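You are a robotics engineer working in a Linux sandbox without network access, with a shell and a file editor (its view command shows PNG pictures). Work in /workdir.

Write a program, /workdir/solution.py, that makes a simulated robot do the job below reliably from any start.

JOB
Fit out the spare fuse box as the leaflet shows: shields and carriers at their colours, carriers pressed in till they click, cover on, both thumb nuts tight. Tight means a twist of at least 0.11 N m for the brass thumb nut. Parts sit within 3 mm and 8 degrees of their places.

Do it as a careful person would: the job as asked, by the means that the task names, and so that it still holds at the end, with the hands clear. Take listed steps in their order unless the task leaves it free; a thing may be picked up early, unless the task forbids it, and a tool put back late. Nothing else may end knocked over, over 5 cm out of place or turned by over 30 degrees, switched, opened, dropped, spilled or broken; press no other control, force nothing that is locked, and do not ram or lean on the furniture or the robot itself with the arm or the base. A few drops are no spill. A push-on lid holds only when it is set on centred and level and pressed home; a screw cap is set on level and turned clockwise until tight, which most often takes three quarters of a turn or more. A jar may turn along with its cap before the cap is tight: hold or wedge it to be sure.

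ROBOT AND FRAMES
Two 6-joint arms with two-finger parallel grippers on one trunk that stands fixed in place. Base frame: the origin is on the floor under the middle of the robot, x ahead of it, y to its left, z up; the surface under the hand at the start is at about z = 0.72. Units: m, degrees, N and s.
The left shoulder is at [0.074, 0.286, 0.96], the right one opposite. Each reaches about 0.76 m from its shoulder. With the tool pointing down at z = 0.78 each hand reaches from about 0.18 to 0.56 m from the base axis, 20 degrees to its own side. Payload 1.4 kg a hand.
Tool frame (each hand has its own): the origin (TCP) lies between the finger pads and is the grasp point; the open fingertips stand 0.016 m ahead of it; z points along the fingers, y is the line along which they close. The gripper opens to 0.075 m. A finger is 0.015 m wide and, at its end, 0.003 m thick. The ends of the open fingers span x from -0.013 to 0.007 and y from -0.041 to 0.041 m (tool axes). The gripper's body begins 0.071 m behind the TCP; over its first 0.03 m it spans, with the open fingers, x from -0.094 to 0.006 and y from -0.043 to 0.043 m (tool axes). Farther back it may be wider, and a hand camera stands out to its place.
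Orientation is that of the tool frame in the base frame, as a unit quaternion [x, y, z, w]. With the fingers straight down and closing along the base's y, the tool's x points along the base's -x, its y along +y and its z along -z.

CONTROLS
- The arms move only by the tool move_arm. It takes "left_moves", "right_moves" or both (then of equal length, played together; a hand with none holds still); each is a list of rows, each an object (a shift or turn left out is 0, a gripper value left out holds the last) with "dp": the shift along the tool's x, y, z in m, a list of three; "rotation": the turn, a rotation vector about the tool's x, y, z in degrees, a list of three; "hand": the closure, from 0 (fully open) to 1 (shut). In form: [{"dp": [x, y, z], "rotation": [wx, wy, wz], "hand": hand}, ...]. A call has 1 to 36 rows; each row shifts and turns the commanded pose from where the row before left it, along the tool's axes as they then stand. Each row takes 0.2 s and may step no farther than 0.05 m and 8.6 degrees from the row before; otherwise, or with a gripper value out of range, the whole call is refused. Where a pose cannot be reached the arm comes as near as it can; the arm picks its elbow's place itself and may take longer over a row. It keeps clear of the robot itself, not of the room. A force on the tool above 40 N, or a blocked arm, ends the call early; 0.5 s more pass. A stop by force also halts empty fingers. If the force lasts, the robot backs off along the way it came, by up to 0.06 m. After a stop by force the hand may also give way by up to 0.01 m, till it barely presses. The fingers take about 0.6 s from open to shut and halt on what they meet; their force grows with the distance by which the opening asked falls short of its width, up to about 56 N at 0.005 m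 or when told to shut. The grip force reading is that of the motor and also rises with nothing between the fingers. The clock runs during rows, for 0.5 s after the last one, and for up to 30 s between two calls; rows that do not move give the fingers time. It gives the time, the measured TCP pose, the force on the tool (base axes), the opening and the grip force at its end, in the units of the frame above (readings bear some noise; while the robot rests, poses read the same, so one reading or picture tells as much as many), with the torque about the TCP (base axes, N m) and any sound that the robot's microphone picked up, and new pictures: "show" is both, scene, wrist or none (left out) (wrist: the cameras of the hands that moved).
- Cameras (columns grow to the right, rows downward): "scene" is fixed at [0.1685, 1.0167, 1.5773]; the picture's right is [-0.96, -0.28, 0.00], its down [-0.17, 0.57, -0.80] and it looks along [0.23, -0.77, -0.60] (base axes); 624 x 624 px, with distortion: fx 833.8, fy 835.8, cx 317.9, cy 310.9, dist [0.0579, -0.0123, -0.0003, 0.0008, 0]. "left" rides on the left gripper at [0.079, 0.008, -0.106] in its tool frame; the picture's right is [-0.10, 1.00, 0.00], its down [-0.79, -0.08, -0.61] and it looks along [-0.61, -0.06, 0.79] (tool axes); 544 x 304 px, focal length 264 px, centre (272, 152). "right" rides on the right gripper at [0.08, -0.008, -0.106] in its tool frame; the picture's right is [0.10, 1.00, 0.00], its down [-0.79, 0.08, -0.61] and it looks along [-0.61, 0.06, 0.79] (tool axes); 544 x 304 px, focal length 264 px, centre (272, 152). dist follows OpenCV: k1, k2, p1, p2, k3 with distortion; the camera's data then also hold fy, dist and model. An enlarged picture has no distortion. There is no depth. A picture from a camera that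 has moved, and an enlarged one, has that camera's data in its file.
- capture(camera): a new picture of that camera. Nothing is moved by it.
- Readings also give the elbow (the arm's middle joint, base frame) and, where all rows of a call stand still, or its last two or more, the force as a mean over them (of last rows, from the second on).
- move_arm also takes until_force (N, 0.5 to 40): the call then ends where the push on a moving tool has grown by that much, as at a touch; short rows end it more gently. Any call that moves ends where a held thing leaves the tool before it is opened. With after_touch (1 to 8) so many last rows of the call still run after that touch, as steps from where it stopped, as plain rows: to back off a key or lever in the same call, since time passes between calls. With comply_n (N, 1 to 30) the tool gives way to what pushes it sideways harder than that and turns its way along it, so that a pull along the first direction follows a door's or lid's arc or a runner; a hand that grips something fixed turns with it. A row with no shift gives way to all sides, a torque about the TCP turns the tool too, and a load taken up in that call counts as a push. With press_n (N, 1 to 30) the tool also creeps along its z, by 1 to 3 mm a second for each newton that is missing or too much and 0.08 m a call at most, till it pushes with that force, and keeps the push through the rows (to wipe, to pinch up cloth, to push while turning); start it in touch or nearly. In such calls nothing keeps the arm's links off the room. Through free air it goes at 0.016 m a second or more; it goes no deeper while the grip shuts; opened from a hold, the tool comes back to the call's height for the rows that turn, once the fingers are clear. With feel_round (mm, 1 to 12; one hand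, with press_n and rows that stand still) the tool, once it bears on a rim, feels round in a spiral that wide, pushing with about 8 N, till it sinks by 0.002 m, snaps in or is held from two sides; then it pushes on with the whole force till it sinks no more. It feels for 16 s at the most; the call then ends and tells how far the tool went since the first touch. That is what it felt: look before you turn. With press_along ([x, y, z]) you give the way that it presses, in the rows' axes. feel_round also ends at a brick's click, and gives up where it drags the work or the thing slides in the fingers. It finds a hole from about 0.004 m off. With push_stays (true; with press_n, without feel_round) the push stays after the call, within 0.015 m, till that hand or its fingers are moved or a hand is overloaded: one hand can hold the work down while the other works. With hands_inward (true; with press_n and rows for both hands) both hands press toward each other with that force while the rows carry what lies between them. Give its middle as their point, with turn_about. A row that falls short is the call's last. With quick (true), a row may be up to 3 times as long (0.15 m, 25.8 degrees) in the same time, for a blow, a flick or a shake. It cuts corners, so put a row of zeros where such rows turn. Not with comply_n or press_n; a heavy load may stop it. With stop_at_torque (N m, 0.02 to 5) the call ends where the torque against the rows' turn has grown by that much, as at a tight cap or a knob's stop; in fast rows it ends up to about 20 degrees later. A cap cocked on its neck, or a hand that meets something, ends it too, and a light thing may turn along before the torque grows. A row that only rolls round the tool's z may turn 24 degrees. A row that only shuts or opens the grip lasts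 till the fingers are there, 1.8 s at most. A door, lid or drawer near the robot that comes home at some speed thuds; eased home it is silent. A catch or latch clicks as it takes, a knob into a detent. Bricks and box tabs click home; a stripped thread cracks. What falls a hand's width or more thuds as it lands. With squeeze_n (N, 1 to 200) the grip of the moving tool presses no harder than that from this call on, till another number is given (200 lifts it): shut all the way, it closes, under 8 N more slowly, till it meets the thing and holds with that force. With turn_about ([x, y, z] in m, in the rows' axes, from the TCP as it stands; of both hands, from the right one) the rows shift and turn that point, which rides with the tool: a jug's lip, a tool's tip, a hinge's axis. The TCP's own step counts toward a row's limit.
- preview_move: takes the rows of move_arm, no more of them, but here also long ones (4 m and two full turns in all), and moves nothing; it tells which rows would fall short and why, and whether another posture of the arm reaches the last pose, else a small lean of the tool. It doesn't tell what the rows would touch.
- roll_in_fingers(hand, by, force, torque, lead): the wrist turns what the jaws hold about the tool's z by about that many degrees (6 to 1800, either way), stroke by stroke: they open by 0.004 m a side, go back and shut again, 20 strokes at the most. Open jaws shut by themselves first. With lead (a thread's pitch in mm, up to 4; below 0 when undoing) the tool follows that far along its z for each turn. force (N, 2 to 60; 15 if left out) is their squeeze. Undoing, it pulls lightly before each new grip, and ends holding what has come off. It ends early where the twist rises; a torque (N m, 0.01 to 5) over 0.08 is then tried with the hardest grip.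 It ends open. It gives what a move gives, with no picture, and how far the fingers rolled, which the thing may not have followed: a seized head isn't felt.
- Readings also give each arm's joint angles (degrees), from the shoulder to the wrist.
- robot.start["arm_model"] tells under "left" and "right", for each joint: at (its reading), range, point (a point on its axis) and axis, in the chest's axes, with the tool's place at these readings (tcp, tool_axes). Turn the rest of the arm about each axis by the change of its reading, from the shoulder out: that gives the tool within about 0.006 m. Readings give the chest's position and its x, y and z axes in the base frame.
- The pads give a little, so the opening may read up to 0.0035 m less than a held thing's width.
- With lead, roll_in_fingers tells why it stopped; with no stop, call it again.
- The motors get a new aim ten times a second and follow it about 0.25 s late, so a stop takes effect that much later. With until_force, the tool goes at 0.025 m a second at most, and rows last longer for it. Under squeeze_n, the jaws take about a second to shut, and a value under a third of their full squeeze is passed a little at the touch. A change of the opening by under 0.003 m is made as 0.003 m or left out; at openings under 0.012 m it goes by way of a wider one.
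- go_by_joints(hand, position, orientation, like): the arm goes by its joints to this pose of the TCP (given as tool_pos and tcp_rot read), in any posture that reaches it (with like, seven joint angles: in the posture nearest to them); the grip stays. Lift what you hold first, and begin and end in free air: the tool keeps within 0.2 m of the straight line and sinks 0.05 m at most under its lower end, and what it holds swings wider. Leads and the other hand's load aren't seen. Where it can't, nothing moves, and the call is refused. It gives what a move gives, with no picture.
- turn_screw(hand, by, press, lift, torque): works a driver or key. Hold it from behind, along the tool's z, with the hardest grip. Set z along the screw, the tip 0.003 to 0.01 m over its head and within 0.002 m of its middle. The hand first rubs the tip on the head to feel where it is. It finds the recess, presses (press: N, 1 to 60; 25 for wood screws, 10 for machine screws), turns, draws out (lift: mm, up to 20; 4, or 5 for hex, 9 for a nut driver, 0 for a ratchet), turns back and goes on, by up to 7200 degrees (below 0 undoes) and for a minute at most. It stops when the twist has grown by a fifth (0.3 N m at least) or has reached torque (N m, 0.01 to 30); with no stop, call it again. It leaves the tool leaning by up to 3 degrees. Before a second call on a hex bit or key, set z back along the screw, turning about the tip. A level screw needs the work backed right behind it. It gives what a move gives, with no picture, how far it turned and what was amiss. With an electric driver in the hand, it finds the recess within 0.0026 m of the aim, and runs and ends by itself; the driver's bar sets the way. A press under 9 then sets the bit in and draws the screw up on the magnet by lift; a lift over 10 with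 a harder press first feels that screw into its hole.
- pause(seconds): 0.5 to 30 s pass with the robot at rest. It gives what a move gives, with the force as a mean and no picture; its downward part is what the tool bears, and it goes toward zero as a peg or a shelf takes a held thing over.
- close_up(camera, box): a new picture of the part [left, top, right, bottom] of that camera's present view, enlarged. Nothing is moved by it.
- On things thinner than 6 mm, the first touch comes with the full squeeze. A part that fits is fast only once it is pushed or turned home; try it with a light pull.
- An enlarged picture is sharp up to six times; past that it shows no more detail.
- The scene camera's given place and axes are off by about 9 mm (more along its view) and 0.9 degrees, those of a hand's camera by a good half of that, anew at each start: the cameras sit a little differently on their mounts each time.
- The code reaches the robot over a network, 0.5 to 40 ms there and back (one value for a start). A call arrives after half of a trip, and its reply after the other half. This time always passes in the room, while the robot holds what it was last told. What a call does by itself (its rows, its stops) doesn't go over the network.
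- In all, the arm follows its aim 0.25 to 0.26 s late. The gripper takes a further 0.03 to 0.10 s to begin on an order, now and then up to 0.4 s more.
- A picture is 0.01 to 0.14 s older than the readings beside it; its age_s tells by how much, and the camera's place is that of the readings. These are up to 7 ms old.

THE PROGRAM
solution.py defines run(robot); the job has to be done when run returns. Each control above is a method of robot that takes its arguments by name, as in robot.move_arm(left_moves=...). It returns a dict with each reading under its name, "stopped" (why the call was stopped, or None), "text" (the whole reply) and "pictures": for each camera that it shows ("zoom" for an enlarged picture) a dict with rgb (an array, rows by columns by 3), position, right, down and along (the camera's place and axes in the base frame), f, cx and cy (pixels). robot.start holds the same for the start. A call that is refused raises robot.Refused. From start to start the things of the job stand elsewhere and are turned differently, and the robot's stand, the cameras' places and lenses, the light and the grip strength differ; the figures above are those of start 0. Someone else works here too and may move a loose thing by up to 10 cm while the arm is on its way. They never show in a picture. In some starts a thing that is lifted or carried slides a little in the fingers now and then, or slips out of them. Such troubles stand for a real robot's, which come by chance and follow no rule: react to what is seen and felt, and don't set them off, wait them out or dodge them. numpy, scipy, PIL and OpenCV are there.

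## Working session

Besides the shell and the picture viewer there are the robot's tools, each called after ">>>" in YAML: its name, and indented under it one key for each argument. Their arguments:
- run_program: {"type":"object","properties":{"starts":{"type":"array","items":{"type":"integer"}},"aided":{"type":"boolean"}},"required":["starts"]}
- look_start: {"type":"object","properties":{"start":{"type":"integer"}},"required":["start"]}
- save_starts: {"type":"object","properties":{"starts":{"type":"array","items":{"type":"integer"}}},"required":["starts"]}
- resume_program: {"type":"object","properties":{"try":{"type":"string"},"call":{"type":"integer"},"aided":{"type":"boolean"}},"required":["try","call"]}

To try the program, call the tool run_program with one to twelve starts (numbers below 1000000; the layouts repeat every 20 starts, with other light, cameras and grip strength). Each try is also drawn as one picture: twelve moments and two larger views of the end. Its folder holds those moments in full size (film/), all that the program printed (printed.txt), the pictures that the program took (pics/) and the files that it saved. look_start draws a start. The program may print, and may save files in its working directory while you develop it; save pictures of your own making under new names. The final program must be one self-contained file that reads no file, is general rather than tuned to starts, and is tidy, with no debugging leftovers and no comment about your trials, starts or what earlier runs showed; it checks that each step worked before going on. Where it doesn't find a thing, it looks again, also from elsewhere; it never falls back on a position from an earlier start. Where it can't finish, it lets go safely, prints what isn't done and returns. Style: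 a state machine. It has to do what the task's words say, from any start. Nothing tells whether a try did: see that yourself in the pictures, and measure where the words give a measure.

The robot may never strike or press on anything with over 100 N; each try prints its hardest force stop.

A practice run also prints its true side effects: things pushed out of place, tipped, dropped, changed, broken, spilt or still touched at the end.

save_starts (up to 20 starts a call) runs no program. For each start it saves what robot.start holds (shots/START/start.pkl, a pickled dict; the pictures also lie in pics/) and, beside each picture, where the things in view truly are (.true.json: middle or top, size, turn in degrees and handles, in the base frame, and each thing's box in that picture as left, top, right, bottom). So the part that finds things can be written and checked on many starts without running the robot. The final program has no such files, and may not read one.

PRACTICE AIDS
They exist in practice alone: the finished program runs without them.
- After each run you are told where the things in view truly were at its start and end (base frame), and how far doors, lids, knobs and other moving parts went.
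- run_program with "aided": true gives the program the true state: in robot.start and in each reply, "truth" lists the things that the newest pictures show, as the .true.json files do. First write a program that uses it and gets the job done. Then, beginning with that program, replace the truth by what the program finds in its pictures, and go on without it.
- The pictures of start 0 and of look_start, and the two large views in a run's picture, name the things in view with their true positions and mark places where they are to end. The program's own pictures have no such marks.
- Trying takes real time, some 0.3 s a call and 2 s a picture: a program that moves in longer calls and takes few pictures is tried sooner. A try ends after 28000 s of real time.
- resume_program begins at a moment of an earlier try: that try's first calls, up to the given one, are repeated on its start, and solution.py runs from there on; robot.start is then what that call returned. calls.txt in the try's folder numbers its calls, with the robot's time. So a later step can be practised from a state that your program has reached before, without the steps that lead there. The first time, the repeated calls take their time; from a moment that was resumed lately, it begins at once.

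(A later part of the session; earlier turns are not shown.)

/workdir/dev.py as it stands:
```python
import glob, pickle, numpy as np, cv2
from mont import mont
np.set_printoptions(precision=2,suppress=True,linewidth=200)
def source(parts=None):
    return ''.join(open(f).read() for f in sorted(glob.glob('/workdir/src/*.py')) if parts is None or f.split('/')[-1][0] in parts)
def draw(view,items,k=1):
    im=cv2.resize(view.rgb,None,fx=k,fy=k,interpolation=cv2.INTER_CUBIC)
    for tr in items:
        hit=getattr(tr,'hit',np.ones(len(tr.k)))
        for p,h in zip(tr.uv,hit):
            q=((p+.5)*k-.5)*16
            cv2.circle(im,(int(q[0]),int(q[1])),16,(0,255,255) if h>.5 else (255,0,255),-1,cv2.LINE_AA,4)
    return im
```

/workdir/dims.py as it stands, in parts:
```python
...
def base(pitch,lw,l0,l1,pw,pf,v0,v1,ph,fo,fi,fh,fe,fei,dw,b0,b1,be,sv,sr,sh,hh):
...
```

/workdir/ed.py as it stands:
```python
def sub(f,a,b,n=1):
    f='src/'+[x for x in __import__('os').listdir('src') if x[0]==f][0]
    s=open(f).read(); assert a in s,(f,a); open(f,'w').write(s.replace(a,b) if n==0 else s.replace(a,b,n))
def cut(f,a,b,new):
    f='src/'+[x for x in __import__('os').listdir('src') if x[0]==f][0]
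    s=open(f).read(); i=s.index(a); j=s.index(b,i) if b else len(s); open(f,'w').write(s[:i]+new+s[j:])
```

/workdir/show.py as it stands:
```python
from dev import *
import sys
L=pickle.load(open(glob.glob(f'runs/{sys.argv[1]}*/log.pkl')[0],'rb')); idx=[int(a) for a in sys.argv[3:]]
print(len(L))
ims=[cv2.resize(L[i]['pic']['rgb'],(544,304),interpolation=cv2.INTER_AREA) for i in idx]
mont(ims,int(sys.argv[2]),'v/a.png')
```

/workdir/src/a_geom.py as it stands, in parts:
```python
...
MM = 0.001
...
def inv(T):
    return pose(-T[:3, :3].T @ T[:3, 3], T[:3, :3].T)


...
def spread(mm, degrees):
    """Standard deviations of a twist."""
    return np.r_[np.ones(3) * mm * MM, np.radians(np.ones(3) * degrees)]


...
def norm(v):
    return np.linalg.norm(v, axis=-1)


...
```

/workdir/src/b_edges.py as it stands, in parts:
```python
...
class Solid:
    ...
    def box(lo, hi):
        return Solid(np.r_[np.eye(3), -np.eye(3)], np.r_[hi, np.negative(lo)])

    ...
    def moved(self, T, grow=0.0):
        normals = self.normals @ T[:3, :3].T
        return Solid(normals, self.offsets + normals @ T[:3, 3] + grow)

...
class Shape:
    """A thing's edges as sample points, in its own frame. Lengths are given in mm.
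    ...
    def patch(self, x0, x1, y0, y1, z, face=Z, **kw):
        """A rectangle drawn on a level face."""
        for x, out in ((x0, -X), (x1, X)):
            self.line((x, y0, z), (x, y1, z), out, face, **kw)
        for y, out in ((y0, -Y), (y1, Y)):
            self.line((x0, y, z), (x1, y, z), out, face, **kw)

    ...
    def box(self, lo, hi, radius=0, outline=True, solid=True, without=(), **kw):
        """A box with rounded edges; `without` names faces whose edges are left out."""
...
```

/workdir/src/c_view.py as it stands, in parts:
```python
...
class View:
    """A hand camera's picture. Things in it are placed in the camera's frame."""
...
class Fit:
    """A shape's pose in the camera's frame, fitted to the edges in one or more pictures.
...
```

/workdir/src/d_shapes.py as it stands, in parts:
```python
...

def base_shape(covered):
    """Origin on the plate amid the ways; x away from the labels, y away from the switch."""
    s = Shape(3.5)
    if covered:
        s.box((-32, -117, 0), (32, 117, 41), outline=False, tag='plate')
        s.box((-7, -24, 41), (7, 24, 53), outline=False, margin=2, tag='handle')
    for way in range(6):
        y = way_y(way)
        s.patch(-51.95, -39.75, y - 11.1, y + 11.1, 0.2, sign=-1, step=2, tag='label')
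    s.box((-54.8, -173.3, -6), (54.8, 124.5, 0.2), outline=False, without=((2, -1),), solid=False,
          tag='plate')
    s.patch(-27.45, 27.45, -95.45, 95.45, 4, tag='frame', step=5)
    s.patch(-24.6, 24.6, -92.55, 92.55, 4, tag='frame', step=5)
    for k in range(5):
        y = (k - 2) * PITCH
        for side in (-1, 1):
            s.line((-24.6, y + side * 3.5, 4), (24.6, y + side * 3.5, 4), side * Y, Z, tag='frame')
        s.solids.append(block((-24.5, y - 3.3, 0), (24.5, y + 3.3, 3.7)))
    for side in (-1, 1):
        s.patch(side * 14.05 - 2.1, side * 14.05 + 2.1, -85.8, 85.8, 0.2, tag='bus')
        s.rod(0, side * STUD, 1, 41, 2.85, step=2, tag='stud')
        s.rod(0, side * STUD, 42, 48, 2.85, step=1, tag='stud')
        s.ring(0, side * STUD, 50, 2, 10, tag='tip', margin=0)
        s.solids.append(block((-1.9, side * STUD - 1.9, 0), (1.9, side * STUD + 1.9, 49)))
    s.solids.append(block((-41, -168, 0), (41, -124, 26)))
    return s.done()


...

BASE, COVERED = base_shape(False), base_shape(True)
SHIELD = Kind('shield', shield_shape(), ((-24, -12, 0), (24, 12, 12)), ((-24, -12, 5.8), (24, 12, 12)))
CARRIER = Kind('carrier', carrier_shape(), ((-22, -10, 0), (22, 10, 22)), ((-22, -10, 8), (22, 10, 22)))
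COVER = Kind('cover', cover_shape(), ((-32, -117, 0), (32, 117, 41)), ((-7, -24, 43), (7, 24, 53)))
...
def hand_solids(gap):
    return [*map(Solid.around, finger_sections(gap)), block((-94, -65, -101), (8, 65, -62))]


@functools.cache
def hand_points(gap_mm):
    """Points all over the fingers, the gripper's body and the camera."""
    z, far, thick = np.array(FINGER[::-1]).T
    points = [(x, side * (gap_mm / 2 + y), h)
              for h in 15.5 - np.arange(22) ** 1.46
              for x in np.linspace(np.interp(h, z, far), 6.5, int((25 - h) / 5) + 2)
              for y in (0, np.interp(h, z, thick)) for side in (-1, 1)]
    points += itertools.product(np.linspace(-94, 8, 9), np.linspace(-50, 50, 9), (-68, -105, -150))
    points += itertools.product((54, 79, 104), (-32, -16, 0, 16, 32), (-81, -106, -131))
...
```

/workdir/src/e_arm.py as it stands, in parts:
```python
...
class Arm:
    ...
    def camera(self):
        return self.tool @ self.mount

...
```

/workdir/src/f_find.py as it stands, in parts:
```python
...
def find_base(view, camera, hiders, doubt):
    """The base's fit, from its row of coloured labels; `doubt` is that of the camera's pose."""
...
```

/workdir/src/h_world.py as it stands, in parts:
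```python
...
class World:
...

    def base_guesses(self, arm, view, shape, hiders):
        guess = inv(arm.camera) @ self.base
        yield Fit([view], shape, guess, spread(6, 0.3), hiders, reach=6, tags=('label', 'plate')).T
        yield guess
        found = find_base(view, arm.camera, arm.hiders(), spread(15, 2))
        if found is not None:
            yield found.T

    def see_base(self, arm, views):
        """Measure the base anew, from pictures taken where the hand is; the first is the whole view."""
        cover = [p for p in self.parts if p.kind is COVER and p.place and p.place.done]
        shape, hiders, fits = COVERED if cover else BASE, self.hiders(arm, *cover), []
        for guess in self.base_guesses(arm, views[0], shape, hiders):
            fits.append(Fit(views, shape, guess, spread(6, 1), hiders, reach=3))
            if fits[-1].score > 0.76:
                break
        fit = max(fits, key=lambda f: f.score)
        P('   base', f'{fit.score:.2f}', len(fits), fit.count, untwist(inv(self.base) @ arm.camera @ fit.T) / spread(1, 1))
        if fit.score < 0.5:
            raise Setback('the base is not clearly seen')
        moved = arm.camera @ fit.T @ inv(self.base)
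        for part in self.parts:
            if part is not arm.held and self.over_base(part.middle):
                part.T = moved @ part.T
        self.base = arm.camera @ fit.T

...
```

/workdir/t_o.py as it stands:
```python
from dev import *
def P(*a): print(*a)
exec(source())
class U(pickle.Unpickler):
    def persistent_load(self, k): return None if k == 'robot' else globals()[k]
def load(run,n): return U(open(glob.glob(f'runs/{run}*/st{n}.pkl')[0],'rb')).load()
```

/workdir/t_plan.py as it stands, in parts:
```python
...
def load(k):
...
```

```bash
cd /workdir && sed -n 645,803p runs/038_start11/log.txt | grep -v -e 'base 0.[78]' | cut -c1-150; python3 - <<'EOF'
import pickle
L=pickle.load(open('/workdir/runs/038_start11/log.pkl','rb'))
print(len(L))
for i,e in enumerate(L[-75:],len(L)-75): print(i,e['side'][0],e['zoom'],round(e['gap'],3),e['camera'][:3,3].round(3),end=' | ')
EOF
```

```text
  sits cream cover 0.82 0.83 [ 0.8  -0.55 -0.1   0.19 -0.2   0.12] [ 1.13 -0.64 -0.4   0.46 -0.38  0.32]
# choose 957.6
@ call 651
== brass nut -> brass nut right 4.3 0 28 0
# pick 957.6
   see brass nut 0.76 [-4.11  2.26 -0.06  0.8  -1.52 -0.07]
   off [ 3.47 -1.19 48.56]
   see brass nut 0.69 [-3.63 -0.27  1.56 -0.81  0.19 -0.01]
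   off [ 4.66 -0.93 13.79]
   see brass nut 0.70 [ 0.71 -0.22  1.7  -2.01  0.91 -0.13]
   off [-1.41 -2.17 14.1 ]
   see brass nut 0.67 [-1.68  0.24 -0.95  0.2   1.43 -0.07]
   off [2.74 0.8  1.34]
   see brass nut 0.65 [ 0.61 -2.38 -0.09  0.77  0.76 -0.06]
   off [1.75 2.91 2.05]
   gap 0.0 0.02 17.5
!! the fingers missed the brass nut
# recover 982.3
# choose 985.6
@ call 667
== brass nut -> brass nut right 4.0 30 28 0
# pick 985.6
   see brass nut 0.76 [ 5.34  1.31 -0.84 -0.58 -0.08 -0.08]
   off [-7.51  2.09 48.9 ]
   see brass nut 0.75 [-0.85  2.2  -0.07 -0.16 -0.26 -0.07]
   off [-0.14 -0.86 14.91]
   see brass nut 0.70 [-0.96  0.52 -0.37  0.4  -0.43  0.02]
   off [ 0.7  -1.8   0.48]
   gap 0.0174 0.02 38.8
   held 0.79 [ 1.43  0.59 -0.69  0.18 -0.49  0.  ]
# fit 1000.5
   held 0.80 [ 0.42  0.39 -0.31  0.2  -0.06  0.  ]
# check 1013.5
   see brass nut 0.75 [-0.18  0.82  0.81 -0.6   0.65 -0.11]
   see brass nut 0.73 [-0.2  -0.16  0.19 -0.44  0.33 -0.09]
# choose 1013.5
@ call 689
== brass nut -> brass nut left 3.0 0 20 0
# pick 1013.5
   see brass nut 0.74 [ 0.3   1.44  1.25 -0.16 -0.26 -0.15]
   off [ 2.08 -4.87 52.18]
   see brass nut 0.72 [-1.89  2.61  1.21 -0.91 -0.86 -0.06]
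   off [ 5.24 -4.98 17.2 ]
   see brass nut 0.76 [-0.91 -0.27  2.37  0.98 -0.34 -0.04]
   off [ 3.2   0.09 13.3 ]
   see brass nut 0.75 [-2.25 -2.13 -1.75  0.79 -0.12  0.01]
   off [3.52 3.17 3.09]
   see brass nut 0.79 [-0.24 -0.09  1.19  0.26  0.31 -0.08]
   off [ 2.07 -1.4   2.14]
   gap 0.0174 0.02 40.0
   held 0.80 [ 4.72 -0.   -2.91 -0.02  0.45  0.  ]
# fit 1038.5
   held 0.82 [ 2.5  -0.17 -1.72 -0.04 -3.64 -0.  ]
   held 0.81 [ 0.33 -0.06 -0.26 -0.13 -0.3  -0.  ]
   held 0.83 [ 0.31  0.04  0.29 -0.18 -3.1  -0.  ]
  nut [0. 0.] [0.74 0.44] [4.4]
# tighten 1046.0
   see brass nut 0.73 [ 1.6  -3.51  2.87  0.1   0.53  0.01]
   off [ -3.55  -0.98 -15.36] nut at [-0.74 -0.65  6.84]
   off [ 0.12 -0.69  2.32] nut at [-0.74 -0.65  6.84]
   off [-0.74 -1.23  1.24] nut at [-0.74 -0.65  6.84]
  stroke 0 100 -100 [0.03 0.07]
   see brass nut 0.76 [ 1.26 -1.14  0.67 -0.41 -0.05 -0.08]
   off [ 0.35  0.29 -1.35] nut at [-0.79 -2.33  7.55]
  stroke 1 100 -100 [0.04 0.06]
   see brass nut 0.75 [-0.21  0.59 -0.98  0.34 -0.07 -0.28]
   off [ 0.02 -0.23 -1.67] nut at [-0.45 -1.82  6.56]
  stroke 2 100 -100 [0.06]
   see brass nut 0.75 [-0.17  0.3  -0.9   0.5  -0.01 -0.27]
   off [ 0.87 -1.43 -3.9 ] nut at [-0.31 -1.53  5.65]
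   off [-1.31 -1.34 -1.66] nut at [-0.31 -1.53  5.65]
  stroke 3 100 -100 [0.03 0.03]
   see brass nut 0.75 [ 0.27 -0.64 -0.01 -0.27 -0.04 -0.09]
   off [-0.22 -0.19 -1.76] nut at [-0.62 -2.15  5.64]
  stroke 4 100 -100 [0.02]
   see brass nut 0.75 [ 0.24  0.02 -0.41 -0.23 -0.   -0.14]
   off [ 0.28 -0.36 -2.27] nut at [-0.44 -2.33  5.24]
   off [-0.72 -1.43 -1.9 ] nut at [-0.44 -2.33  5.24]
   off [ 0.7   1.07 -0.21] nut at [-0.44 -2.33  5.24]
  stroke 5 100 -100 [0.02]
   see brass nut 0.75 [-0.25 -0.33 -0.53 -0.16  0.22  0.19]
   off [-0.42  0.14 -0.6 ] nut at [-0.83 -2.36  4.7 ]
  stroke 6 100 -100 [0.03]
   see brass nut 0.76 [ 0.19  0.34 -0.28 -0.14 -0.19  0.03]
   off [-0.65 -0.82 -3.31] nut at [-0.45 -2.29  4.43]
   off [-0.2  -0.1  -0.22] nut at [-0.45 -2.29  4.43]
  stroke 7 100 -100 [-0.01  0.  ]
   see brass nut 0.71 [-0.19 -0.32 -0.6   0.18 -0.17 -0.14]
   off [-0.33 -0.7  -2.03] nut at [-0.8  -2.37  3.83]
   off [-1.05 -0.98  0.23] nut at [-0.8  -2.37  3.83]
  stroke 8 100 -100 [0.04 0.04]
   see brass nut 0.77 [-0.09  0.16 -0.85  0.07 -0.02 -0.01]
   off [-0.46 -0.05 -1.11] nut at [-0.72 -2.22  2.98]
  stroke 9 100 -100 [0.04 0.07 0.03 0.03 0.04 0.04 0.03 0.03]
   see brass nut 0.74 [ 0.51 -0.31  0.12  0.28 -0.3  -0.11]
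   off [-0.41 -1.16 -3.48] nut at [-0.64 -2.81  3.12]
   off [-0.74 -1.   -2.29] nut at [-0.64 -2.81  3.12]
   off [-0.56 -0.72 -0.01] nut at [-0.64 -2.81  3.12]
  stroke 10 100 -100 [0.04]
   see brass nut 0.77 [-0.19  0.19 -0.44  0.23 -0.17 -0.16]
   off [-0.92 -1.02 -2.85] nut at [-0.59 -2.55  2.67]
   off [-0.17 -1.66 -2.16] nut at [-0.59 -2.55  2.67]
   off [-1.32  1.92  1.03] nut at [-0.59 -2.55  2.67]
  stroke 11 100 -100 [-0.02  0.29  0.24]
# check 1226.4
   see brass nut 0.75 [-1.97  0.72 -0.59  0.5  -0.02 -0.13]
# choose 1226.4
@ call 820
== brass nut -> brass nut right 3.7 0 20 0
# pick 1226.4
   see brass nut 0.78 [ 9.85  3.12  0.57  0.28 -0.97 -0.02]
   off [-8.3  -2.65 48.21]
   see brass nut 0.76 [-0.84  0.33 -0.   -0.46 -0.18 -0.05]
   off [ 2.27 -1.58 15.59]
   see brass nut 0.74 [-0.52 -0.34 -0.14 -0.52  2.35  0.09]
   off [ 1.02 -1.91  1.37]
   gap 0.0183 0.02 40.1
   held 0.79 [ 1.   -0.18 -0.77  0.04 -0.27 -0.  ]
# fit 1246.2
   held 0.80 [ 1.37  0.83 -1.08  0.53 -3.25  0.01]
   held 0.79 [ 0.45  0.49 -0.51  0.71  0.18  0.  ]
   held 0.77 [-0.08  0.02  0.01  0.33  0.38 -0.  ]
  nut [0. 0.] [2.53 2.09] [7.37]
   held 0.78 [ 0.13  0.13  0.02  0.88 -0.97 -0.  ]
  nut [-1.27 -1.05] [-0.78 -3.3 ] [7.85]
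   held 0.77 [ 0.02  0.04  0.04  0.36 -0.2  -0.  ]
  nut [-0.62  0.81] [2.54 0.62] [7.64]
# tighten 1268.4
   see brass nut 0.44 [ 2.47  0.35 -1.63  0.11  0.04  0.06]
   see brass nut 0.49 [ 9.19 -0.6   3.04  1.66 -0.99 -0.04]
!! the nut is not on its stud
# recover 1282.9
# choose 1286.5
@ call 861
429
354 l True 0.032 [0.514 0.122 0.895] | 355 l False 0.032 [0.513 0.123 0.894] | 356 l True 0.032 [0.513 0.123 0.894] | 357 l False 0.032 [0.514 0.122 0.897] | 358 l True 0.032 [0.514 0.122 0.897] | 359 l False 0.033 [0.514 0.123 0.896] | 360 l True 0.033 [0.514 0.123 0.896] | 361 l False 0.032 [0.437 0.158 0.932] | 362 l True 0.032 [0.437 0.158 0.932] | 363 l True 0.032 [0.437 0.158 0.932] | 364 r True 0.033 [ 0.521 -0.263  0.864] | 365 r True 0.033 [ 0.529 -0.261  0.828] | 366 r True 0.033 [ 0.528 -0.261  0.814] | 367 r True 0.018 [ 0.527 -0.261  0.847] | 368 r True 0.018 [ 0.398 -0.054  0.887] | 369 r False 0.018 [ 0.398 -0.054  0.887] | 370 r True 0.018 [ 0.404 -0.056  0.891] | 371 r False 0.018 [ 0.404 -0.056  0.891] | 372 r True 0.018 [ 0.406 -0.055  0.884] | 373 r False 0.018 [ 0.406 -0.055  0.884] | 374 r True 0.018 [ 0.402 -0.058  0.886] | 375 r False 0.018 [ 0.402 -0.058  0.886] | 376 r True 0.018 [ 0.405 -0.052  0.887] | 377 r False 0.018 [ 0.405 -0.052  0.887] | 378 r False 0.031 [ 0.548 -0.098  0.882] | 379 r True 0.031 [ 0.548 -0.098  0.882] | 380 r True 0.031 [ 0.548 -0.098  0.882] | 381 r False 0.039 [ 0.3   -0.234  0.981] | 382 r False 0.039 [ 0.458 -0.235  0.983] | 383 r False 0.039 [ 0.298 -0.072  0.98 ] | 384 r False 0.039 [ 0.418 -0.076  0.958] | 385 r False 0.039 [ 0.299 -0.345  0.981] | 386 r False 0.039 [ 0.459 -0.345  0.982] | 387 l False 0.032 [0.3   0.102 0.983] | 388 l False 0.032 [0.301 0.104 0.982] | 389 l False 0.032 [0.399 0.103 0.945] | 390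 l False 0.032 [0.398 0.102 0.944] | 391 l False 0.032 [0.3   0.414 0.982] | 392 l False 0.032 [0.418 0.414 0.958] | 393 l False 0.032 [0.3   0.251 0.981] | 394 l False 0.032 [0.419 0.252 0.959] | 395 l False 0.032 [0.301 0.525 0.982] | 396 l False 0.032 [0.399 0.523 0.944] | 397 r False 0.039 [ 0.341 -0.273  0.956] | 398 r False 0.039 [ 0.486 -0.283  0.951] | 399 r False 0.039 [ 0.34  -0.113  0.956] | 400 r False 0.039 [ 0.46  -0.14   0.934] | 401 r False 0.039 [ 0.34  -0.384  0.957] | 402 r False 0.039 [ 0.5   -0.385  0.958] | 403 l False 0.032 [0.33  0.053 0.961] | 404 l False 0.032 [0.332 0.055 0.96 ] | 405 l False 0.032 [0.423 0.017 0.918] | 406 l False 0.032 [0.425 0.017 0.918] | 407 r False 0.039 [ 0.289 -0.168  1.027] | 408 r False 0.039 [ 0.428 -0.157  1.014] | 409 r False 0.039 [ 0.288 -0.009  1.028] | 410 r False 0.039 [0.385 0.028 0.983] | 411 r False 0.039 [ 0.289 -0.281  1.028] | 412 r False 0.039 [ 0.448 -0.279  1.028] | 413 l False 0.032 [0.306 0.167 1.027] | 414 l False 0.032 [0.307 0.169 1.027] | 415 l False 0.032 [0.423 0.193 1.   ] | 416 l False 0.032 [0.422 0.193 0.998] | 417 l False 0.032 [0.331 0.367 0.96 ] | 418 l False 0.032 [0.449 0.34  0.937] | 419 l False 0.032 [0.331 0.205 0.959] | 420 l False 0.032 [0.449 0.18  0.936] | 421 l False 0.032 [0.33  0.476 0.961] | 422 l False 0.032 [0.437 0.442 0.926] | 423 l False 0.032 [0.307 0.478 1.027] | 424 l False 0.032 [0.403 0.515 0.982] | 425 l False 0.032 [0.307 0.318 1.028] | 426 l False 0.032 [0.423 0.343 1.   ] | 427 l False 0.032 [0.306 0.59  1.026] | 428 l False 0.032 [0.37  0.648 0.943] | 
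```

```bash
cd /workdir && python3 show.py 038_start11 3 372 374 376 377 378 379 380 359 360
```

```text
429
```

View /workdir/v/a.png

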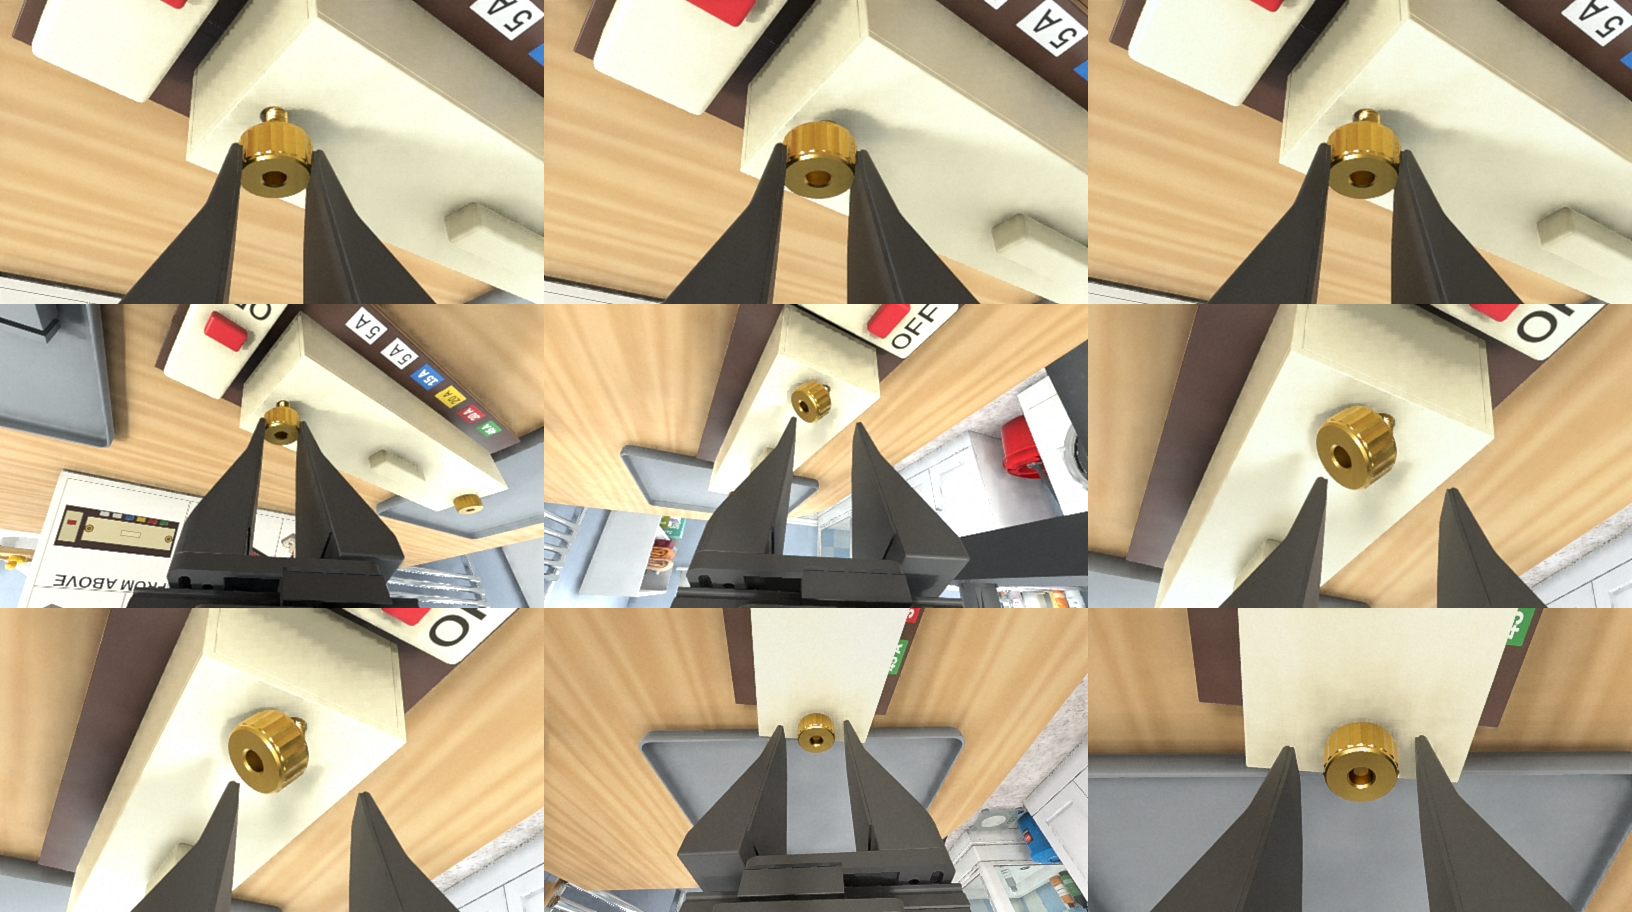

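```bash
cd /workdir && grep -n -A32 'def set_nut' src_old/i_skills.py; for d in runs/03[0-8]*; do echo $d; grep -h -e '^  nut' -e '== brass' $d/log.txt | cut -c1-120; done
```

```text
211:def set_nut(arm, world, place):
212-    """Slide the nut's hole onto the stud's tip."""
213-    arm.travel(world.base @ place.seat @ shift(z=0.022) @ inv(arm.in_hand))
214-    tries = 0
215-    for _ in range(8):
216-        E = world.measure(arm, place.seat)
217-        *miss, z = E[:3, 3] / MM
218-        P('  nut', E[:3, 3] / MM, np.degrees(rotvec(E[:3, :3])), arm.force)
219-        S = world.base @ place.seat
220-        at = lambda p, height: S @ pose(np.r_[p, height] * MM)
221-        if z > 17:
222-            arm.hover(at((0, 0), 13))
223-        elif z > 11:
224-            arm.lead(at((0, 0), 4))
225-        else:
226-            arm.lead(*[at(p, 4) for p in slides(np.array(miss), tries)], pace=0.001)
227-            tries += 1
runs/030_start0
== brass nut -> brass nut left 1.3 30 0 0
  nut high [ 5.12  0.42 20.97] [0.12 0.38 0.07]
  nut hover [ 1.87  1.58 12.91] [-0.05  0.01  0.2 ]
  nut down [2.96 1.12 9.86] [-0.2  -0.02  0.19]
  nut [-3.7 -1.4] [2.08 0.35 9.84] [-0.14 -1.03  0.1 ]
  nut [-5.9 -1. ] [0.   0.39 6.91] [-0.4  -3.1   0.03]
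  nut relax [-0.24  0.57  6.53] [-0.45  1.62 -0.38]
  nut deeper [0.09 0.39 6.76] [-0.64 -3.06  0.39]
  nut relax [-0.23  0.49  6.6 ] [-0.63  1.41 -0.39]
runs/031_start0
runs/032_start0
runs/033_start0
runs/034_start0
runs/035_start0
== brass nut -> brass nut right 1.8 0 35 0
  nut [-1.89 -0.62] [11.68]
  nut [ 2.96 -1.  ] [11.37]
  nut [-0.29  1.05] [11.17]
  nut [ 4.62 -5.83] [9.81]
  nut [4.8  2.32] [18.88]
  nut [ 0.03 -2.38] [13.63]
  nut [-1.25  0.62] [10.9]
  nut [ 7.54 -2.29] [6.24]
  nut [ 2.23 -4.4 ] [11.46]
  nut [-3.69 -1.63] [12.87]
  nut [0.49 1.65] [9.28]
  nut [ 1.79 -4.15] [9.16]
  nut [1.33 4.12] [9.17]
  nut [-2.49 -4.1 ] [11.03]
  nut [2.76 3.75] [7.06]
  nut [-0.76 -0.84] [9.23]
== brass nut -> brass nut right 1.4 0 28 0
  nut [-2.96  2.71] [15.59]
  nut [1.93 4.03] [11.59]
  nut [1.98 3.44] [11.52]
  nut [2.21 3.54] [11.45]
  nut [-0.14  0.87] [11.42]
  nut [-0.19  0.7 ] [11.47]
  nut [-1.74 -5.76] [11.31]
  nut [ 1.99 -0.7 ] [16.3]
  nut [ 0.91 -2.28] [12.1]
  nut [3.71 1.48] [11.67]
  nut [3.9  1.67] [11.59]
  nut [4.17 1.94] [11.46]
  nut [-2.28 -1.84] [8.09]
  nut [-3.19 -2.28] [8.53]
  nut [-2.93 -1.89] [8.33]
  nut [-3.09 -2.24] [8.71]
  nut [2.33 1.04] [19.65]
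  nut [2.4  1.25] [16.2]
  nut [ 1.45 -0.33] [14.99]
  nut [ 2.82 -0.89] [11.01]
  nut [ 2.5  -0.33] [11.01]
  nut [0.21 1.33] [10.87]
  nut [-0.63 -1.23] [7.09]
runs/036_start0
== brass nut -> brass nut right 1.0 0 10 0
  nut high [-0.39  2.72 20.88] [-0.12  3.96]
  nut hover [0. 0.] [ 1.64 -2.27 11.75] [ 0.23 -3.8 ]
  nut down [ 0.75 -1.69  7.33] [-0.75  0.73  7.89] [ 0.27 -4.11]
  nut out [-0.75 -0.6  12.9 ] [-0.28  0.1 ]
  nut hover [ 0. -0.] [-0.24 -0.13 11.99] [0.01 0.04]
  nut down [0.25 0.33 6.51] [-0.33  0.71  5.68] [ 1.07 -3.5 ]
  nut out [-0.86 -0.15 11.72] [0.03 0.84]
  nut hover [0. 0.] [ 0.17 -1.06 12.19] [-0.24  0.3 ]
  nut down [0.43 1.92 9.73] [1.27 0.11 9.34] [ 0.13 -0.  ]
  nut hover [-0.  0.] [-0.15 -0.35 11.43] [0.09 0.17]
  nut down [-0.68 -0.22  5.47] [-0.93  0.67  6.03] [0.33 0.58]
  nut out [1.52 0.52 9.79] [0.95 0.29]
  nut hover [0.33 0.26] [ 0.85 -0.53 18.11] [-0.97 -0.79]
  nut down [ 0.44 -0.81  6.58] [-0.89  0.68  5.95] [-0.19  0.54]
  nut out [-1.11  0.71  6.25] [-0.02  0.72]
  nut hover [ 2.14  0.46 14.82] [-0.43  0.28]
  nut down [ 2.66 -0.44  9.39] [-0.22  0.1 ]
  nut felt [ 2.73 -0.07  9.48] [ 0.7  -1.73]
  nut out [2.28 0.17 9.52] [-0.58  0.52]
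  nut hover [-1.02  2.41 10.08] [-0.11  0.22]
  nut down [-1.02  2.73  9.05] [0.06 0.28]
  nut felt [-0.95 -0.37  6.18] [ 1.79 -0.81]
  nut out [-0.87 -0.64  5.86] [-0.32  0.71]
runs/037_start0
== brass nut -> brass nut right 2.9 0 28 0
== brass nut -> brass nut left 0.6 0 10 0
  nut [0. 0.] [0.82 0.12] [8.3]
  nut [ 1.09 -0.06] [ 1.64 -1.17] [7.74]
== brass nut -> brass nut right 1.2 0 10 0
  nut [0. 0.] [-0.85  0.58] [6.99]
runs/038_start11
== brass nut -> brass nut right 4.3 0 28 0
== brass nut -> brass nut right 4.0 30 28 0
== brass nut -> brass nut left 3.0 0 20 0
  nut [0. 0.] [0.74 0.44] [4.4]
== brass nut -> brass nut right 3.7 0 20 0
  nut [0. 0.] [2.53 2.09] [7.37]
  nut [-1.27 -1.05] [-0.78 -3.3 ] [7.85]
  nut [-0.62  0.81] [2.54 0.62] [7.64]
runs/038_start13
runs/038_start4
== brass nut -> brass nut right 2.8 0 28 0
== brass nut -> brass nut left 0.5 0 10 0
  nut [0. 0.] [ 1.55 -0.07] [7.9]
== brass nut -> brass nut right 0.9 0 10 0
  nut [0. 0.] [-0.74  0.6 ] [6.58]
```

```bash
cd /workdir && python3 - <<'EOF'
from ed import *
cut('d','def base_shape(covered):','    if covered:','''@functools.cache
def base_shape(shields=(), covered=False):
    """Origin on the plate amid the ways; x away from the labels, y away from the switch."""
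    s = Shape(3.5)
    for y in map(way_y, () if covered else shields):
        s.box((-24, y - 12, 4), (24, y + 12, 12), outline=False, without=((2, -1),), tag='shield')
        for x in (-14, 14):
            s.patch(x - 2, x + 2, y - 4.75, y + 4.75, 12, step=2.5, sign=1, tag='shield')
''')
sub('d',"BASE, COVERED = base_shape(False), base_shape(True)\n","BASE = base_shape()\n")
cut('h','    def base_guesses(','        fit = max(fits','''    def base_guesses(self, arm, view, shape, hiders):
        guess = inv(arm.camera) @ self.base
        yield Fit([view], shape, guess, spread(6, 0.3), hiders, reach=6, tags=('label', 'plate', 'shield')).T
        yield guess
        yield Fit([view], shape, guess, spread(8, 0.5), hiders, reach=5, search=15).T
        found = find_base(view, arm.camera, arm.hiders(), spread(15, 2))
        if found is not None:
            yield found.T

    def see_base(self, arm, views):
        """Measure the base anew, from pictures taken where the hand is; the first is the whole view."""
        fitted = [p for p in self.parts if p.place and p.place.done and p.kind in (SHIELD, COVER)]
        shape = base_shape(tuple(p.place.way for p in fitted if p.kind is SHIELD), COVER in [p.kind for p in fitted])
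        hiders, fits = self.hiders(arm, *fitted), []
        for guess in self.base_guesses(arm, views[0], shape, hiders):
            fits.append(Fit(views, shape, guess, spread(6, 1), hiders, reach=3))
            if fits[-1].score > 0.76:
                break
''')
EOF
cat > t_b.py <<'EOF'
from t_o import *
import sys,copy
run=sys.argv[1]; L=pickle.load(open(f'runs/{run}/log.pkl','rb'))
job=load(run,int(sys.argv[2])); w=job.world; base=w.base.copy()
class A:
    held=None
    def hiders(s): return [x.moved(inv(s.mount),0.5*MM) for x in hand_solids(s.gap)]
for i in range(int(sys.argv[3]),min(len(L),int(sys.argv[4]))):
    e=L[i]
    if e['zoom'] or norm((e['camera']-base)[:2,3])>0.25: continue
    a=A(); a.camera=e['camera']; a.mount=e['mount']; a.gap=e['gap']; a.tool=a.camera@inv(a.mount)
    ww=copy.copy(w); ww.parts=[copy.copy(p) for p in w.parts]
    vs=[View(e['pic'])]+[View(L[j]['pic']) for j in (i-1,) if L[j]['zoom'] and np.allclose(L[j]['camera'],e['camera'],atol=3e-4)]
    print(i,e['side'][0],len(vs),end='')
    try: ww.see_base(a,vs)
    except Setback as x: print(x)
EOF
python3 t_b.py 038_start13 211 85 160
```

```text
88 l 2   base 0.71 4 1413 [-0.85 -0.2  -2.96  0.42 -0.06  0.08]
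90 l 2   base 0.71 4 1330 [-1.05  1.59 -2.9   0.58  0.04  0.23]
92 l 2   base 0.71 4 1263 [-1.39  1.2  -2.87  0.51  0.09  0.26]
94 l 2   base 0.72 4 1295 [-1.67 -1.48 -1.27  0.44 -0.02  0.03]
95 l 1   base 0.80 1 905 [-0.93 -0.43 -1.28  0.31  0.02 -0.03]
102 l 2   base 0.67 4 1117 [-1.34  0.4  -2.16  0.64 -0.16  0.01]
104 l 2   base 0.70 4 1046 [-1.25  0.49 -2.02  0.6  -0.24  0.04]
106 l 2   base 0.69 4 964 [-1.79 -0.08 -2.09  0.58 -0.28 -0.04]
108 l 2   base 0.69 4 947 [-1.55 -1.32 -0.84  0.49 -0.4  -0.12]
109 l 1   base 0.77 1 711 [-0.27 -0.14 -0.47  0.51 -0.3  -0.12]
116 r 2   base 0.76 1 991 [-2.45 -0.06 -4.21  0.31  0.1  -0.42]
118 r 2   base 0.76 3 1066 [-1.81 -0.59 -3.33  0.38  0.04 -0.5 ]
120 r 2   base 0.74 3 1111 [-1.28 -2.71 -4.26  0.16  0.12 -0.63]
122 r 2   base 0.78 1 915 [-2.53  0.38 -3.27  0.38  0.11 -0.31]
124 r 2   base 0.77 1 980 [-2.62  0.04 -4.21  0.28  0.06 -0.25]
131 r 2   base 0.78 1 983 [-3.11  0.14 -4.33  0.27  0.15 -0.28]
133 r 2   base 0.78 1 966 [-2.66  0.08 -4.26  0.26  0.06 -0.24]
135 r 2   base 0.77 1 988 [-1.48 -0.61 -4.24  0.36  0.07 -0.36]
146 r 2   base 0.78 1 987 [-2.96  0.73 -4.44  0.38  0.14 -0.23]
148 r 2   base 0.74 3 1115 [-0.73 -2.16 -3.4   0.33  0.07 -0.52]
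150 r 2   base 0.76 1 1054 [-2.04 -0.54 -4.21  0.35  0.08 -0.43]
152 r 2   base 0.75 3 1101 [-3.25  0.27 -4.18  0.23  0.07 -0.4 ]
```

```bash
cd /workdir && for r in 038_start4 038_start11 037_start0; do grep -h '   base' runs/$r/log.txt | awk '{print substr($2,1,4)}' | sort -n | uniq -c | tr '\n' ' '; echo; done; grep -n -e '!!' -e '==' -e 'held 0.[3456]' -e sits runs/038_start4/log.txt | head -70 | cut -c1-150
```

```text
      1 0.61       2 0.73       6 0.74       5 0.75       7 0.76      14 0.77       8 0.78       9 0.79       9 0.80      20 0.81      22 0.82       6 0.83       6 0.84      17 0.85 
      2 0.70       1 0.71       3 0.72       7 0.73       1 0.74       5 0.75      11 0.76       6 0.77      13 0.78      12 0.79      13 0.80      19 0.81      15 0.82       3 0.83       1 0.84      10 0.85       1 0.86 
      1 0.75       4 0.79       4 0.80      13 0.81      12 0.85       1 0.86 
18:== white shield -> white shield in way 1 left 0.9 0 20 1
43:  sits white shield 0.74 0.83 [-0.16  0.46  0.07 -0.1  -0.22 -0.06] [-2.32  1.04  2.2  -0.42  0.51 -0.24]
46:== white shield -> white shield in way 2 left 0.5 0 10 1
71:  sits white shield 0.78 0.79 [ 0.03  0.01  0.04  0.01 -0.15 -0.26] [-5.01  1.48  5.78 -0.61  2.51 -0.95]
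74:== blue shield -> blue shield in way 3 left 0.9 0 10 1
102:  sits blue shield 0.76 0.80 [-0.22  0.34 -0.   -0.15 -0.14 -0.14] [-3.64  1.4   3.96 -0.45  1.71 -0.56]
105:== green shield -> green shield in way 6 left 1.4 0 10 -1
116:   held 0.54 [-1.02  0.02 -1.51 -0.1   5.51 -0.13]
117:!! the green shield is not seen in the fingers
120:   held 0.52 [ 0.97  0.02 -3.47  0.05  4.7  -0.58]
121:!! the green shield is not seen in the fingers
124:   held 0.55 [ 0.72 -0.01 -3.18 -0.09  4.85 -0.5 ]
125:!! the green shield is not seen in the fingers
131:== green shield -> green shield in way 6 left 0.8 0 10 -1
160:  sits green shield 0.81 0.81 [ 0.04 -0.13  0.03  0.01 -0.06 -0.08] [-0.29 -0.2   0.44 -0.14  0.02 -0.07]
163:== red shield -> red shield in way 5 left 0.5 0 10 -1
193:  sits red shield 0.80 0.82 [-0.4  -0.65  0.05  0.02 -0.11 -0.06] [-2.13 -0.99  2.02 -0.63  0.71  0.01]
196:== yellow shield -> yellow shield in way 4 left 2.7 270 10 1
207:   held 0.61 [ 0.03 -0.15 -2.79 12.46  0.02 -0.07]
210:   held 0.61 [-0.07 -0.18 -0.17  0.41  0.26 -0.23]
213:   held 0.63 [ 0.03 -0.12  0.03 -0.29 -0.12 -0.  ]
216:   held 0.64 [-0.02 -0.33 -0.17 -0.09  0.06  0.14]
219:   held 0.65 [-0.01 -0.03 -0.01 -0.03  0.04 -0.12]
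222:   held 0.63 [-0.01  0.13  0.07  0.06  0.07 -0.16]
225:   held 0.62 [ 0.04 -0.1  -0.05 -0.02 -0.16  0.36]
228:   held 0.62 [-0.    0.14  0.07  0.07  0.01 -0.21]
231:   held 0.61 [ 0.01 -0.09 -0.04 -0.03 -0.08  0.18]
234:   held 0.63 [ 0.    0.01  0.    0.03 -0.04 -0.02]
237:!! the yellow shield does not go into its pocket
240:   held 0.59 [ 0.04  0.17  0.1   1.13 -0.15 -0.1 ]
241:!! the yellow shield is not seen in the fingers
244:   held 0.62 [-0.04  0.53  0.18  0.36  0.19 -0.24]
247:   held 0.63 [ 0.02 -0.05  0.03 -0.23 -0.04  0.16]
250:   held 0.62 [ 0.01 -0.25 -0.09 -0.02 -0.07 -0.18]
253:   held 0.61 [-0.03  0.05  0.03  0.02  0.13 -0.17]
256:   held 0.63 [-0.02 -0.25 -0.14 -0.05  0.1  -0.23]
259:   held 0.64 [-0.02  0.21  0.07  0.72  0.11 -0.09]
262:   held 0.65 [ 0.04 -0.1  -0.14  1.   -0.03 -0.28]
265:   held 0.60 [-0.03  0.29  0.14  0.07  0.02  0.04]
266:!! the yellow shield is not seen in the fingers
272:== yellow shield -> yellow shield in way 4 left 2.1 270 20 -1
299:  sits yellow shield 0.72 0.66 [-0.46 -0.44 -0.03 -0.01 -0.02 -0.14] [-1.36  1.81  2.85  1.66  4.41 -3.19]
301:!! the yellow shield in way 4 does not sit well
305:== yellow shield -> yellow shield in way 4 left 3.3 270 20 -1
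333:  sits yellow shield 0.72 0.74 [-0.21 -0.44 -0.04  0.01  0.01 -0.16] [-1.48  3.96  5.29  3.3   6.19 -4.45]
335:!! the yellow shield in way 4 does not sit well
339:== yellow shield -> yellow shield in way 4 left 3.2 270 20 -1
366:  sits yellow shield 0.72 0.74 [-0.31 -0.33 -0.04 -0.   -0.02 -0.07] [-1.59  4.03  5.24  3.3   6.66 -4.66]
368:!! the yellow shield in way 4 does not sit well
372:== yellow shield -> yellow shield in way 4 right 3.3 90 20 1
403:  sits yellow shield 0.74 0.82 [-0.45  0.54 -0.02 -0.01  0.    0.21] [-0.23  1.55 -0.94  1.63 -0.87 -0.24]
406:== green carrier -> green carrier in way 6 right 1.1 0 28 -1
436:  sits green carrier 0.83 0.85 [-0.09 -1.6   0.01  0.06  0.1  -0.36] [-1.26 -1.49  0.85  0.47  1.98 -0.2 ]
442:== red carrier -> red carrier in way 5 right 0.5 0 20 -1
472:  sits red carrier 0.82 0.85 [ 0.01 -1.22  0.05  0.05  0.11 -0.4 ] [-1.8  -1.04  1.83  0.82  2.21 -0.01]
475:== yellow carrier -> yellow carrier in way 4 right 0.5 0 20 -1
505:  sits yellow carrier 0.83 0.84 [ 0.15 -1.64  0.04  0.12  0.02 -0.12] [-0.7  -1.35  0.84  1.01  1.33  0.04]
508:== blue carrier -> <<run_path>.Rest object at 0x7fe695ba2150> right 11.6 0 35 0
524:== blue carrier -> <<run_path>.Rest object at 0x7fe699b1f260> right 5.3 90 42 10
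550:== blue carrier -> blue carrier in way 3 right 0.1 0 10 -1
581:  sits blue carrier 0.78 0.80 [ 1.   -0.49  0.03 -0.05  0.11 -1.26] [ 0.   -0.67  1.13 -0.46  1.75 -1.3 ]
584:== white carrier -> white carrier in way 2 right 0.1 0 10 -1
614:  sits white carrier 0.75 0.83 [ 0.19 -1.39  0.04  0.06 -0.07 -0.59] [-3.3  -2.2   4.01 -1.47  2.47  0.14]
617:== white carrier -> white carrier in way 1 right 1.3 0 10 1
647:  sits white carrier 0.81 0.84 [-0.02 -1.11  0.02  0.07  0.02  0.18] [-3.26 -1.86  3.11 -1.61  1.39  0.46]
650:== cream cover -> cream cover left 1.2 180 20 0
673:  sits cream cover 0.81 0.82 [ 0.58 -0.59 -0.06  0.1  -0.37 -0.08] [ 0.95 -0.64 -0.23  0.26 -0.76  0.03]
676:== brass nut -> brass nut right 2.8 0 28 0
697:== brass nut -> brass nut left 0.5 0 10 0
777:== brass nut -> brass nut right 0.9 0 10 0
```

```bash
cd /workdir && sed -n 105,130p runs/038_start4/log.txt | cut -c1-120; sed -n 196,212p runs/038_start4/log.txt | cut -c1-120; python3 - <<'EOF'
import pickle
L=pickle.load(open('/workdir/runs/038_start4/log.pkl','rb'))
for i,e in enumerate(L[55:140],55): print(i,e['side'][0],int(e['zoom']),round(e['gap'],3),round(e['camera'][2,3],3),end=' | ')
EOF
```

```text
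== green shield -> green shield in way 6 left 1.4 0 10 -1
# pick 184.4
   see green shield 0.86 [ 1.26 -1.    0.09  0.33 -0.46 -0.2 ]
   off [ 1.18 -0.59 49.1 ]
   see green shield 0.85 [-2.04 -1.   -0.06  0.03 -0.01 -0.39]
   off [ 2.81  0.29 12.78]
   see green shield 0.85 [-0.71 -0.27  0.06 -0.09 -0.03  0.02]
   off [ 1.05 -1.13  1.27]
   gap 0.0231 0.024 21.7
   held 0.84 [ 0.08 -0.03  0.1   0.05  0.32 -0.41]
# fit 198.6
   held 0.54 [-1.02  0.02 -1.51 -0.1   5.51 -0.13]
!! the green shield is not seen in the fingers
# recover 204.1
# fit 207.2
   held 0.52 [ 0.97  0.02 -3.47  0.05  4.7  -0.58]
!! the green shield is not seen in the fingers
# recover 209.1
# fit 212.2
   held 0.55 [ 0.72 -0.01 -3.18 -0.09  4.85 -0.5 ]
!! the green shield is not seen in the fingers
# recover 214.1
# fit 217.2
# check 229.9
# choose 234.2
@ call 153
== yellow shield -> yellow shield in way 4 left 2.7 270 10 1
# pick 300.1
   see yellow shield 0.86 [ 3.19  0.41  1.01 -0.32  0.25  0.04]
   off [ 0.11 -3.82 48.36]
   see yellow shield 0.84 [-0.32 -0.64  0.02  0.15  0.02  0.12]
   off [ 0.15  0.52 13.01]
   see yellow shield 0.84 [ 0.07 -0.19  0.21 -0.31  0.07 -0.18]
   off [-0.53  0.16  0.29]
   gap 0.0477 0.048 22.4
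   held 0.81 [-0.08  0.97  0.56  3.4  -0.08  0.08]
# fit 316.0
   held 0.61 [ 0.03 -0.15 -2.79 12.46  0.02 -0.07]
   base 0.77 1 592 [-0.82 -1.31 -1.04  0.03 -0.31 -0.08]
  corner [ 3.11  1.54 23.14] [ 3.9  -3.85 -0.21]
   held 0.61 [-0.07 -0.18 -0.17  0.41  0.26 -0.23]
   base 0.77 1 630 [ 2.14  2.02  0.08 -0.08 -0.01  0.37]
  corner [2.19 3.62 9.17] [-8.29 -4.56 -1.06]
55 l 1 0.023 0.856 | 56 l 0 0.023 0.856 | 57 l 1 0.023 0.849 | 58 l 0 0.023 0.849 | 59 l 1 0.023 0.849 | 60 l 0 0.023 0.849 | 61 l 0 0.029 0.892 | 62 l 1 0.029 0.892 | 63 l 1 0.036 0.885 | 64 l 1 0.036 0.848 | 65 l 1 0.036 0.837 | 66 l 1 0.023 0.873 | 67 l 1 0.023 0.879 | 68 l 1 0.023 0.88 | 69 l 1 0.023 0.88 | 70 l 0 0.029 0.965 | 71 l 1 0.036 0.888 | 72 l 1 0.036 0.849 | 73 l 1 0.036 0.837 | 74 l 1 0.036 0.837 | 75 l 1 0.036 0.837 | 76 l 1 0.023 0.873 | 77 l 1 0.023 0.88 | 78 l 0 0.023 0.88 | 79 l 1 0.023 0.861 | 80 l 0 0.023 0.861 | 81 l 1 0.023 0.852 | 82 l 0 0.023 0.852 | 83 l 1 0.023 0.851 | 84 l 0 0.023 0.851 | 85 l 0 0.029 0.893 | 86 l 1 0.029 0.893 | 87 l 1 0.036 0.891 | 88 l 1 0.036 0.853 | 89 l 1 0.036 0.841 | 90 l 1 0.036 0.839 | 91 l 1 0.023 0.874 | 92 l 1 0.023 0.879 | 93 l 0 0.023 0.879 | 94 l 1 0.023 0.861 | 95 l 0 0.023 0.861 | 96 l 1 0.023 0.852 | 97 l 0 0.023 0.852 | 98 l 1 0.023 0.853 | 99 l 0 0.023 0.853 | 100 l 1 0.023 0.853 | 101 l 0 0.023 0.853 | 102 l 0 0.029 0.894 | 103 l 1 0.029 0.894 | 104 l 1 0.06 0.888 | 105 l 1 0.06 0.852 | 106 l 1 0.06 0.84 | 107 l 1 0.048 0.876 | 108 l 1 0.047 0.862 | 109 l 0 0.047 0.862 | 110 l 1 0.047 0.821 | 111 l 0 0.047 0.821 | 112 l 1 0.047 0.814 | 113 l 0 0.047 0.814 | 114 l 1 0.047 0.814 | 115 l 0 0.047 0.814 | 116 l 1 0.047 0.814 | 117 l 0 0.047 0.814 | 118 l 1 0.047 0.814 | 119 l 0 0.047 0.814 | 120 l 1 0.047 0.814 | 121 l 0 0.047 0.814 | 122 l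 1 0.047 0.814 | 123 l 0 0.047 0.814 | 124 l 1 0.047 0.814 | 125 l 0 0.047 0.814 | 126 l 1 0.047 0.814 | 127 l 0 0.047 0.814 | 128 l 1 0.047 0.835 | 129 l 1 0.047 0.834 | 130 l 0 0.047 0.834 | 131 l 1 0.047 0.817 | 132 l 0 0.047 0.817 | 133 l 1 0.047 0.814 | 134 l 0 0.047 0.814 | 135 l 1 0.047 0.814 | 136 l 0 0.047 0.814 | 137 l 1 0.047 0.814 | 138 l 0 0.047 0.814 | 139 l 1 0.047 0.813 | 
```

```bash
cd /workdir && python3 show.py 038_start4 3 66 67 69 107 108 112
```

```text
408
```

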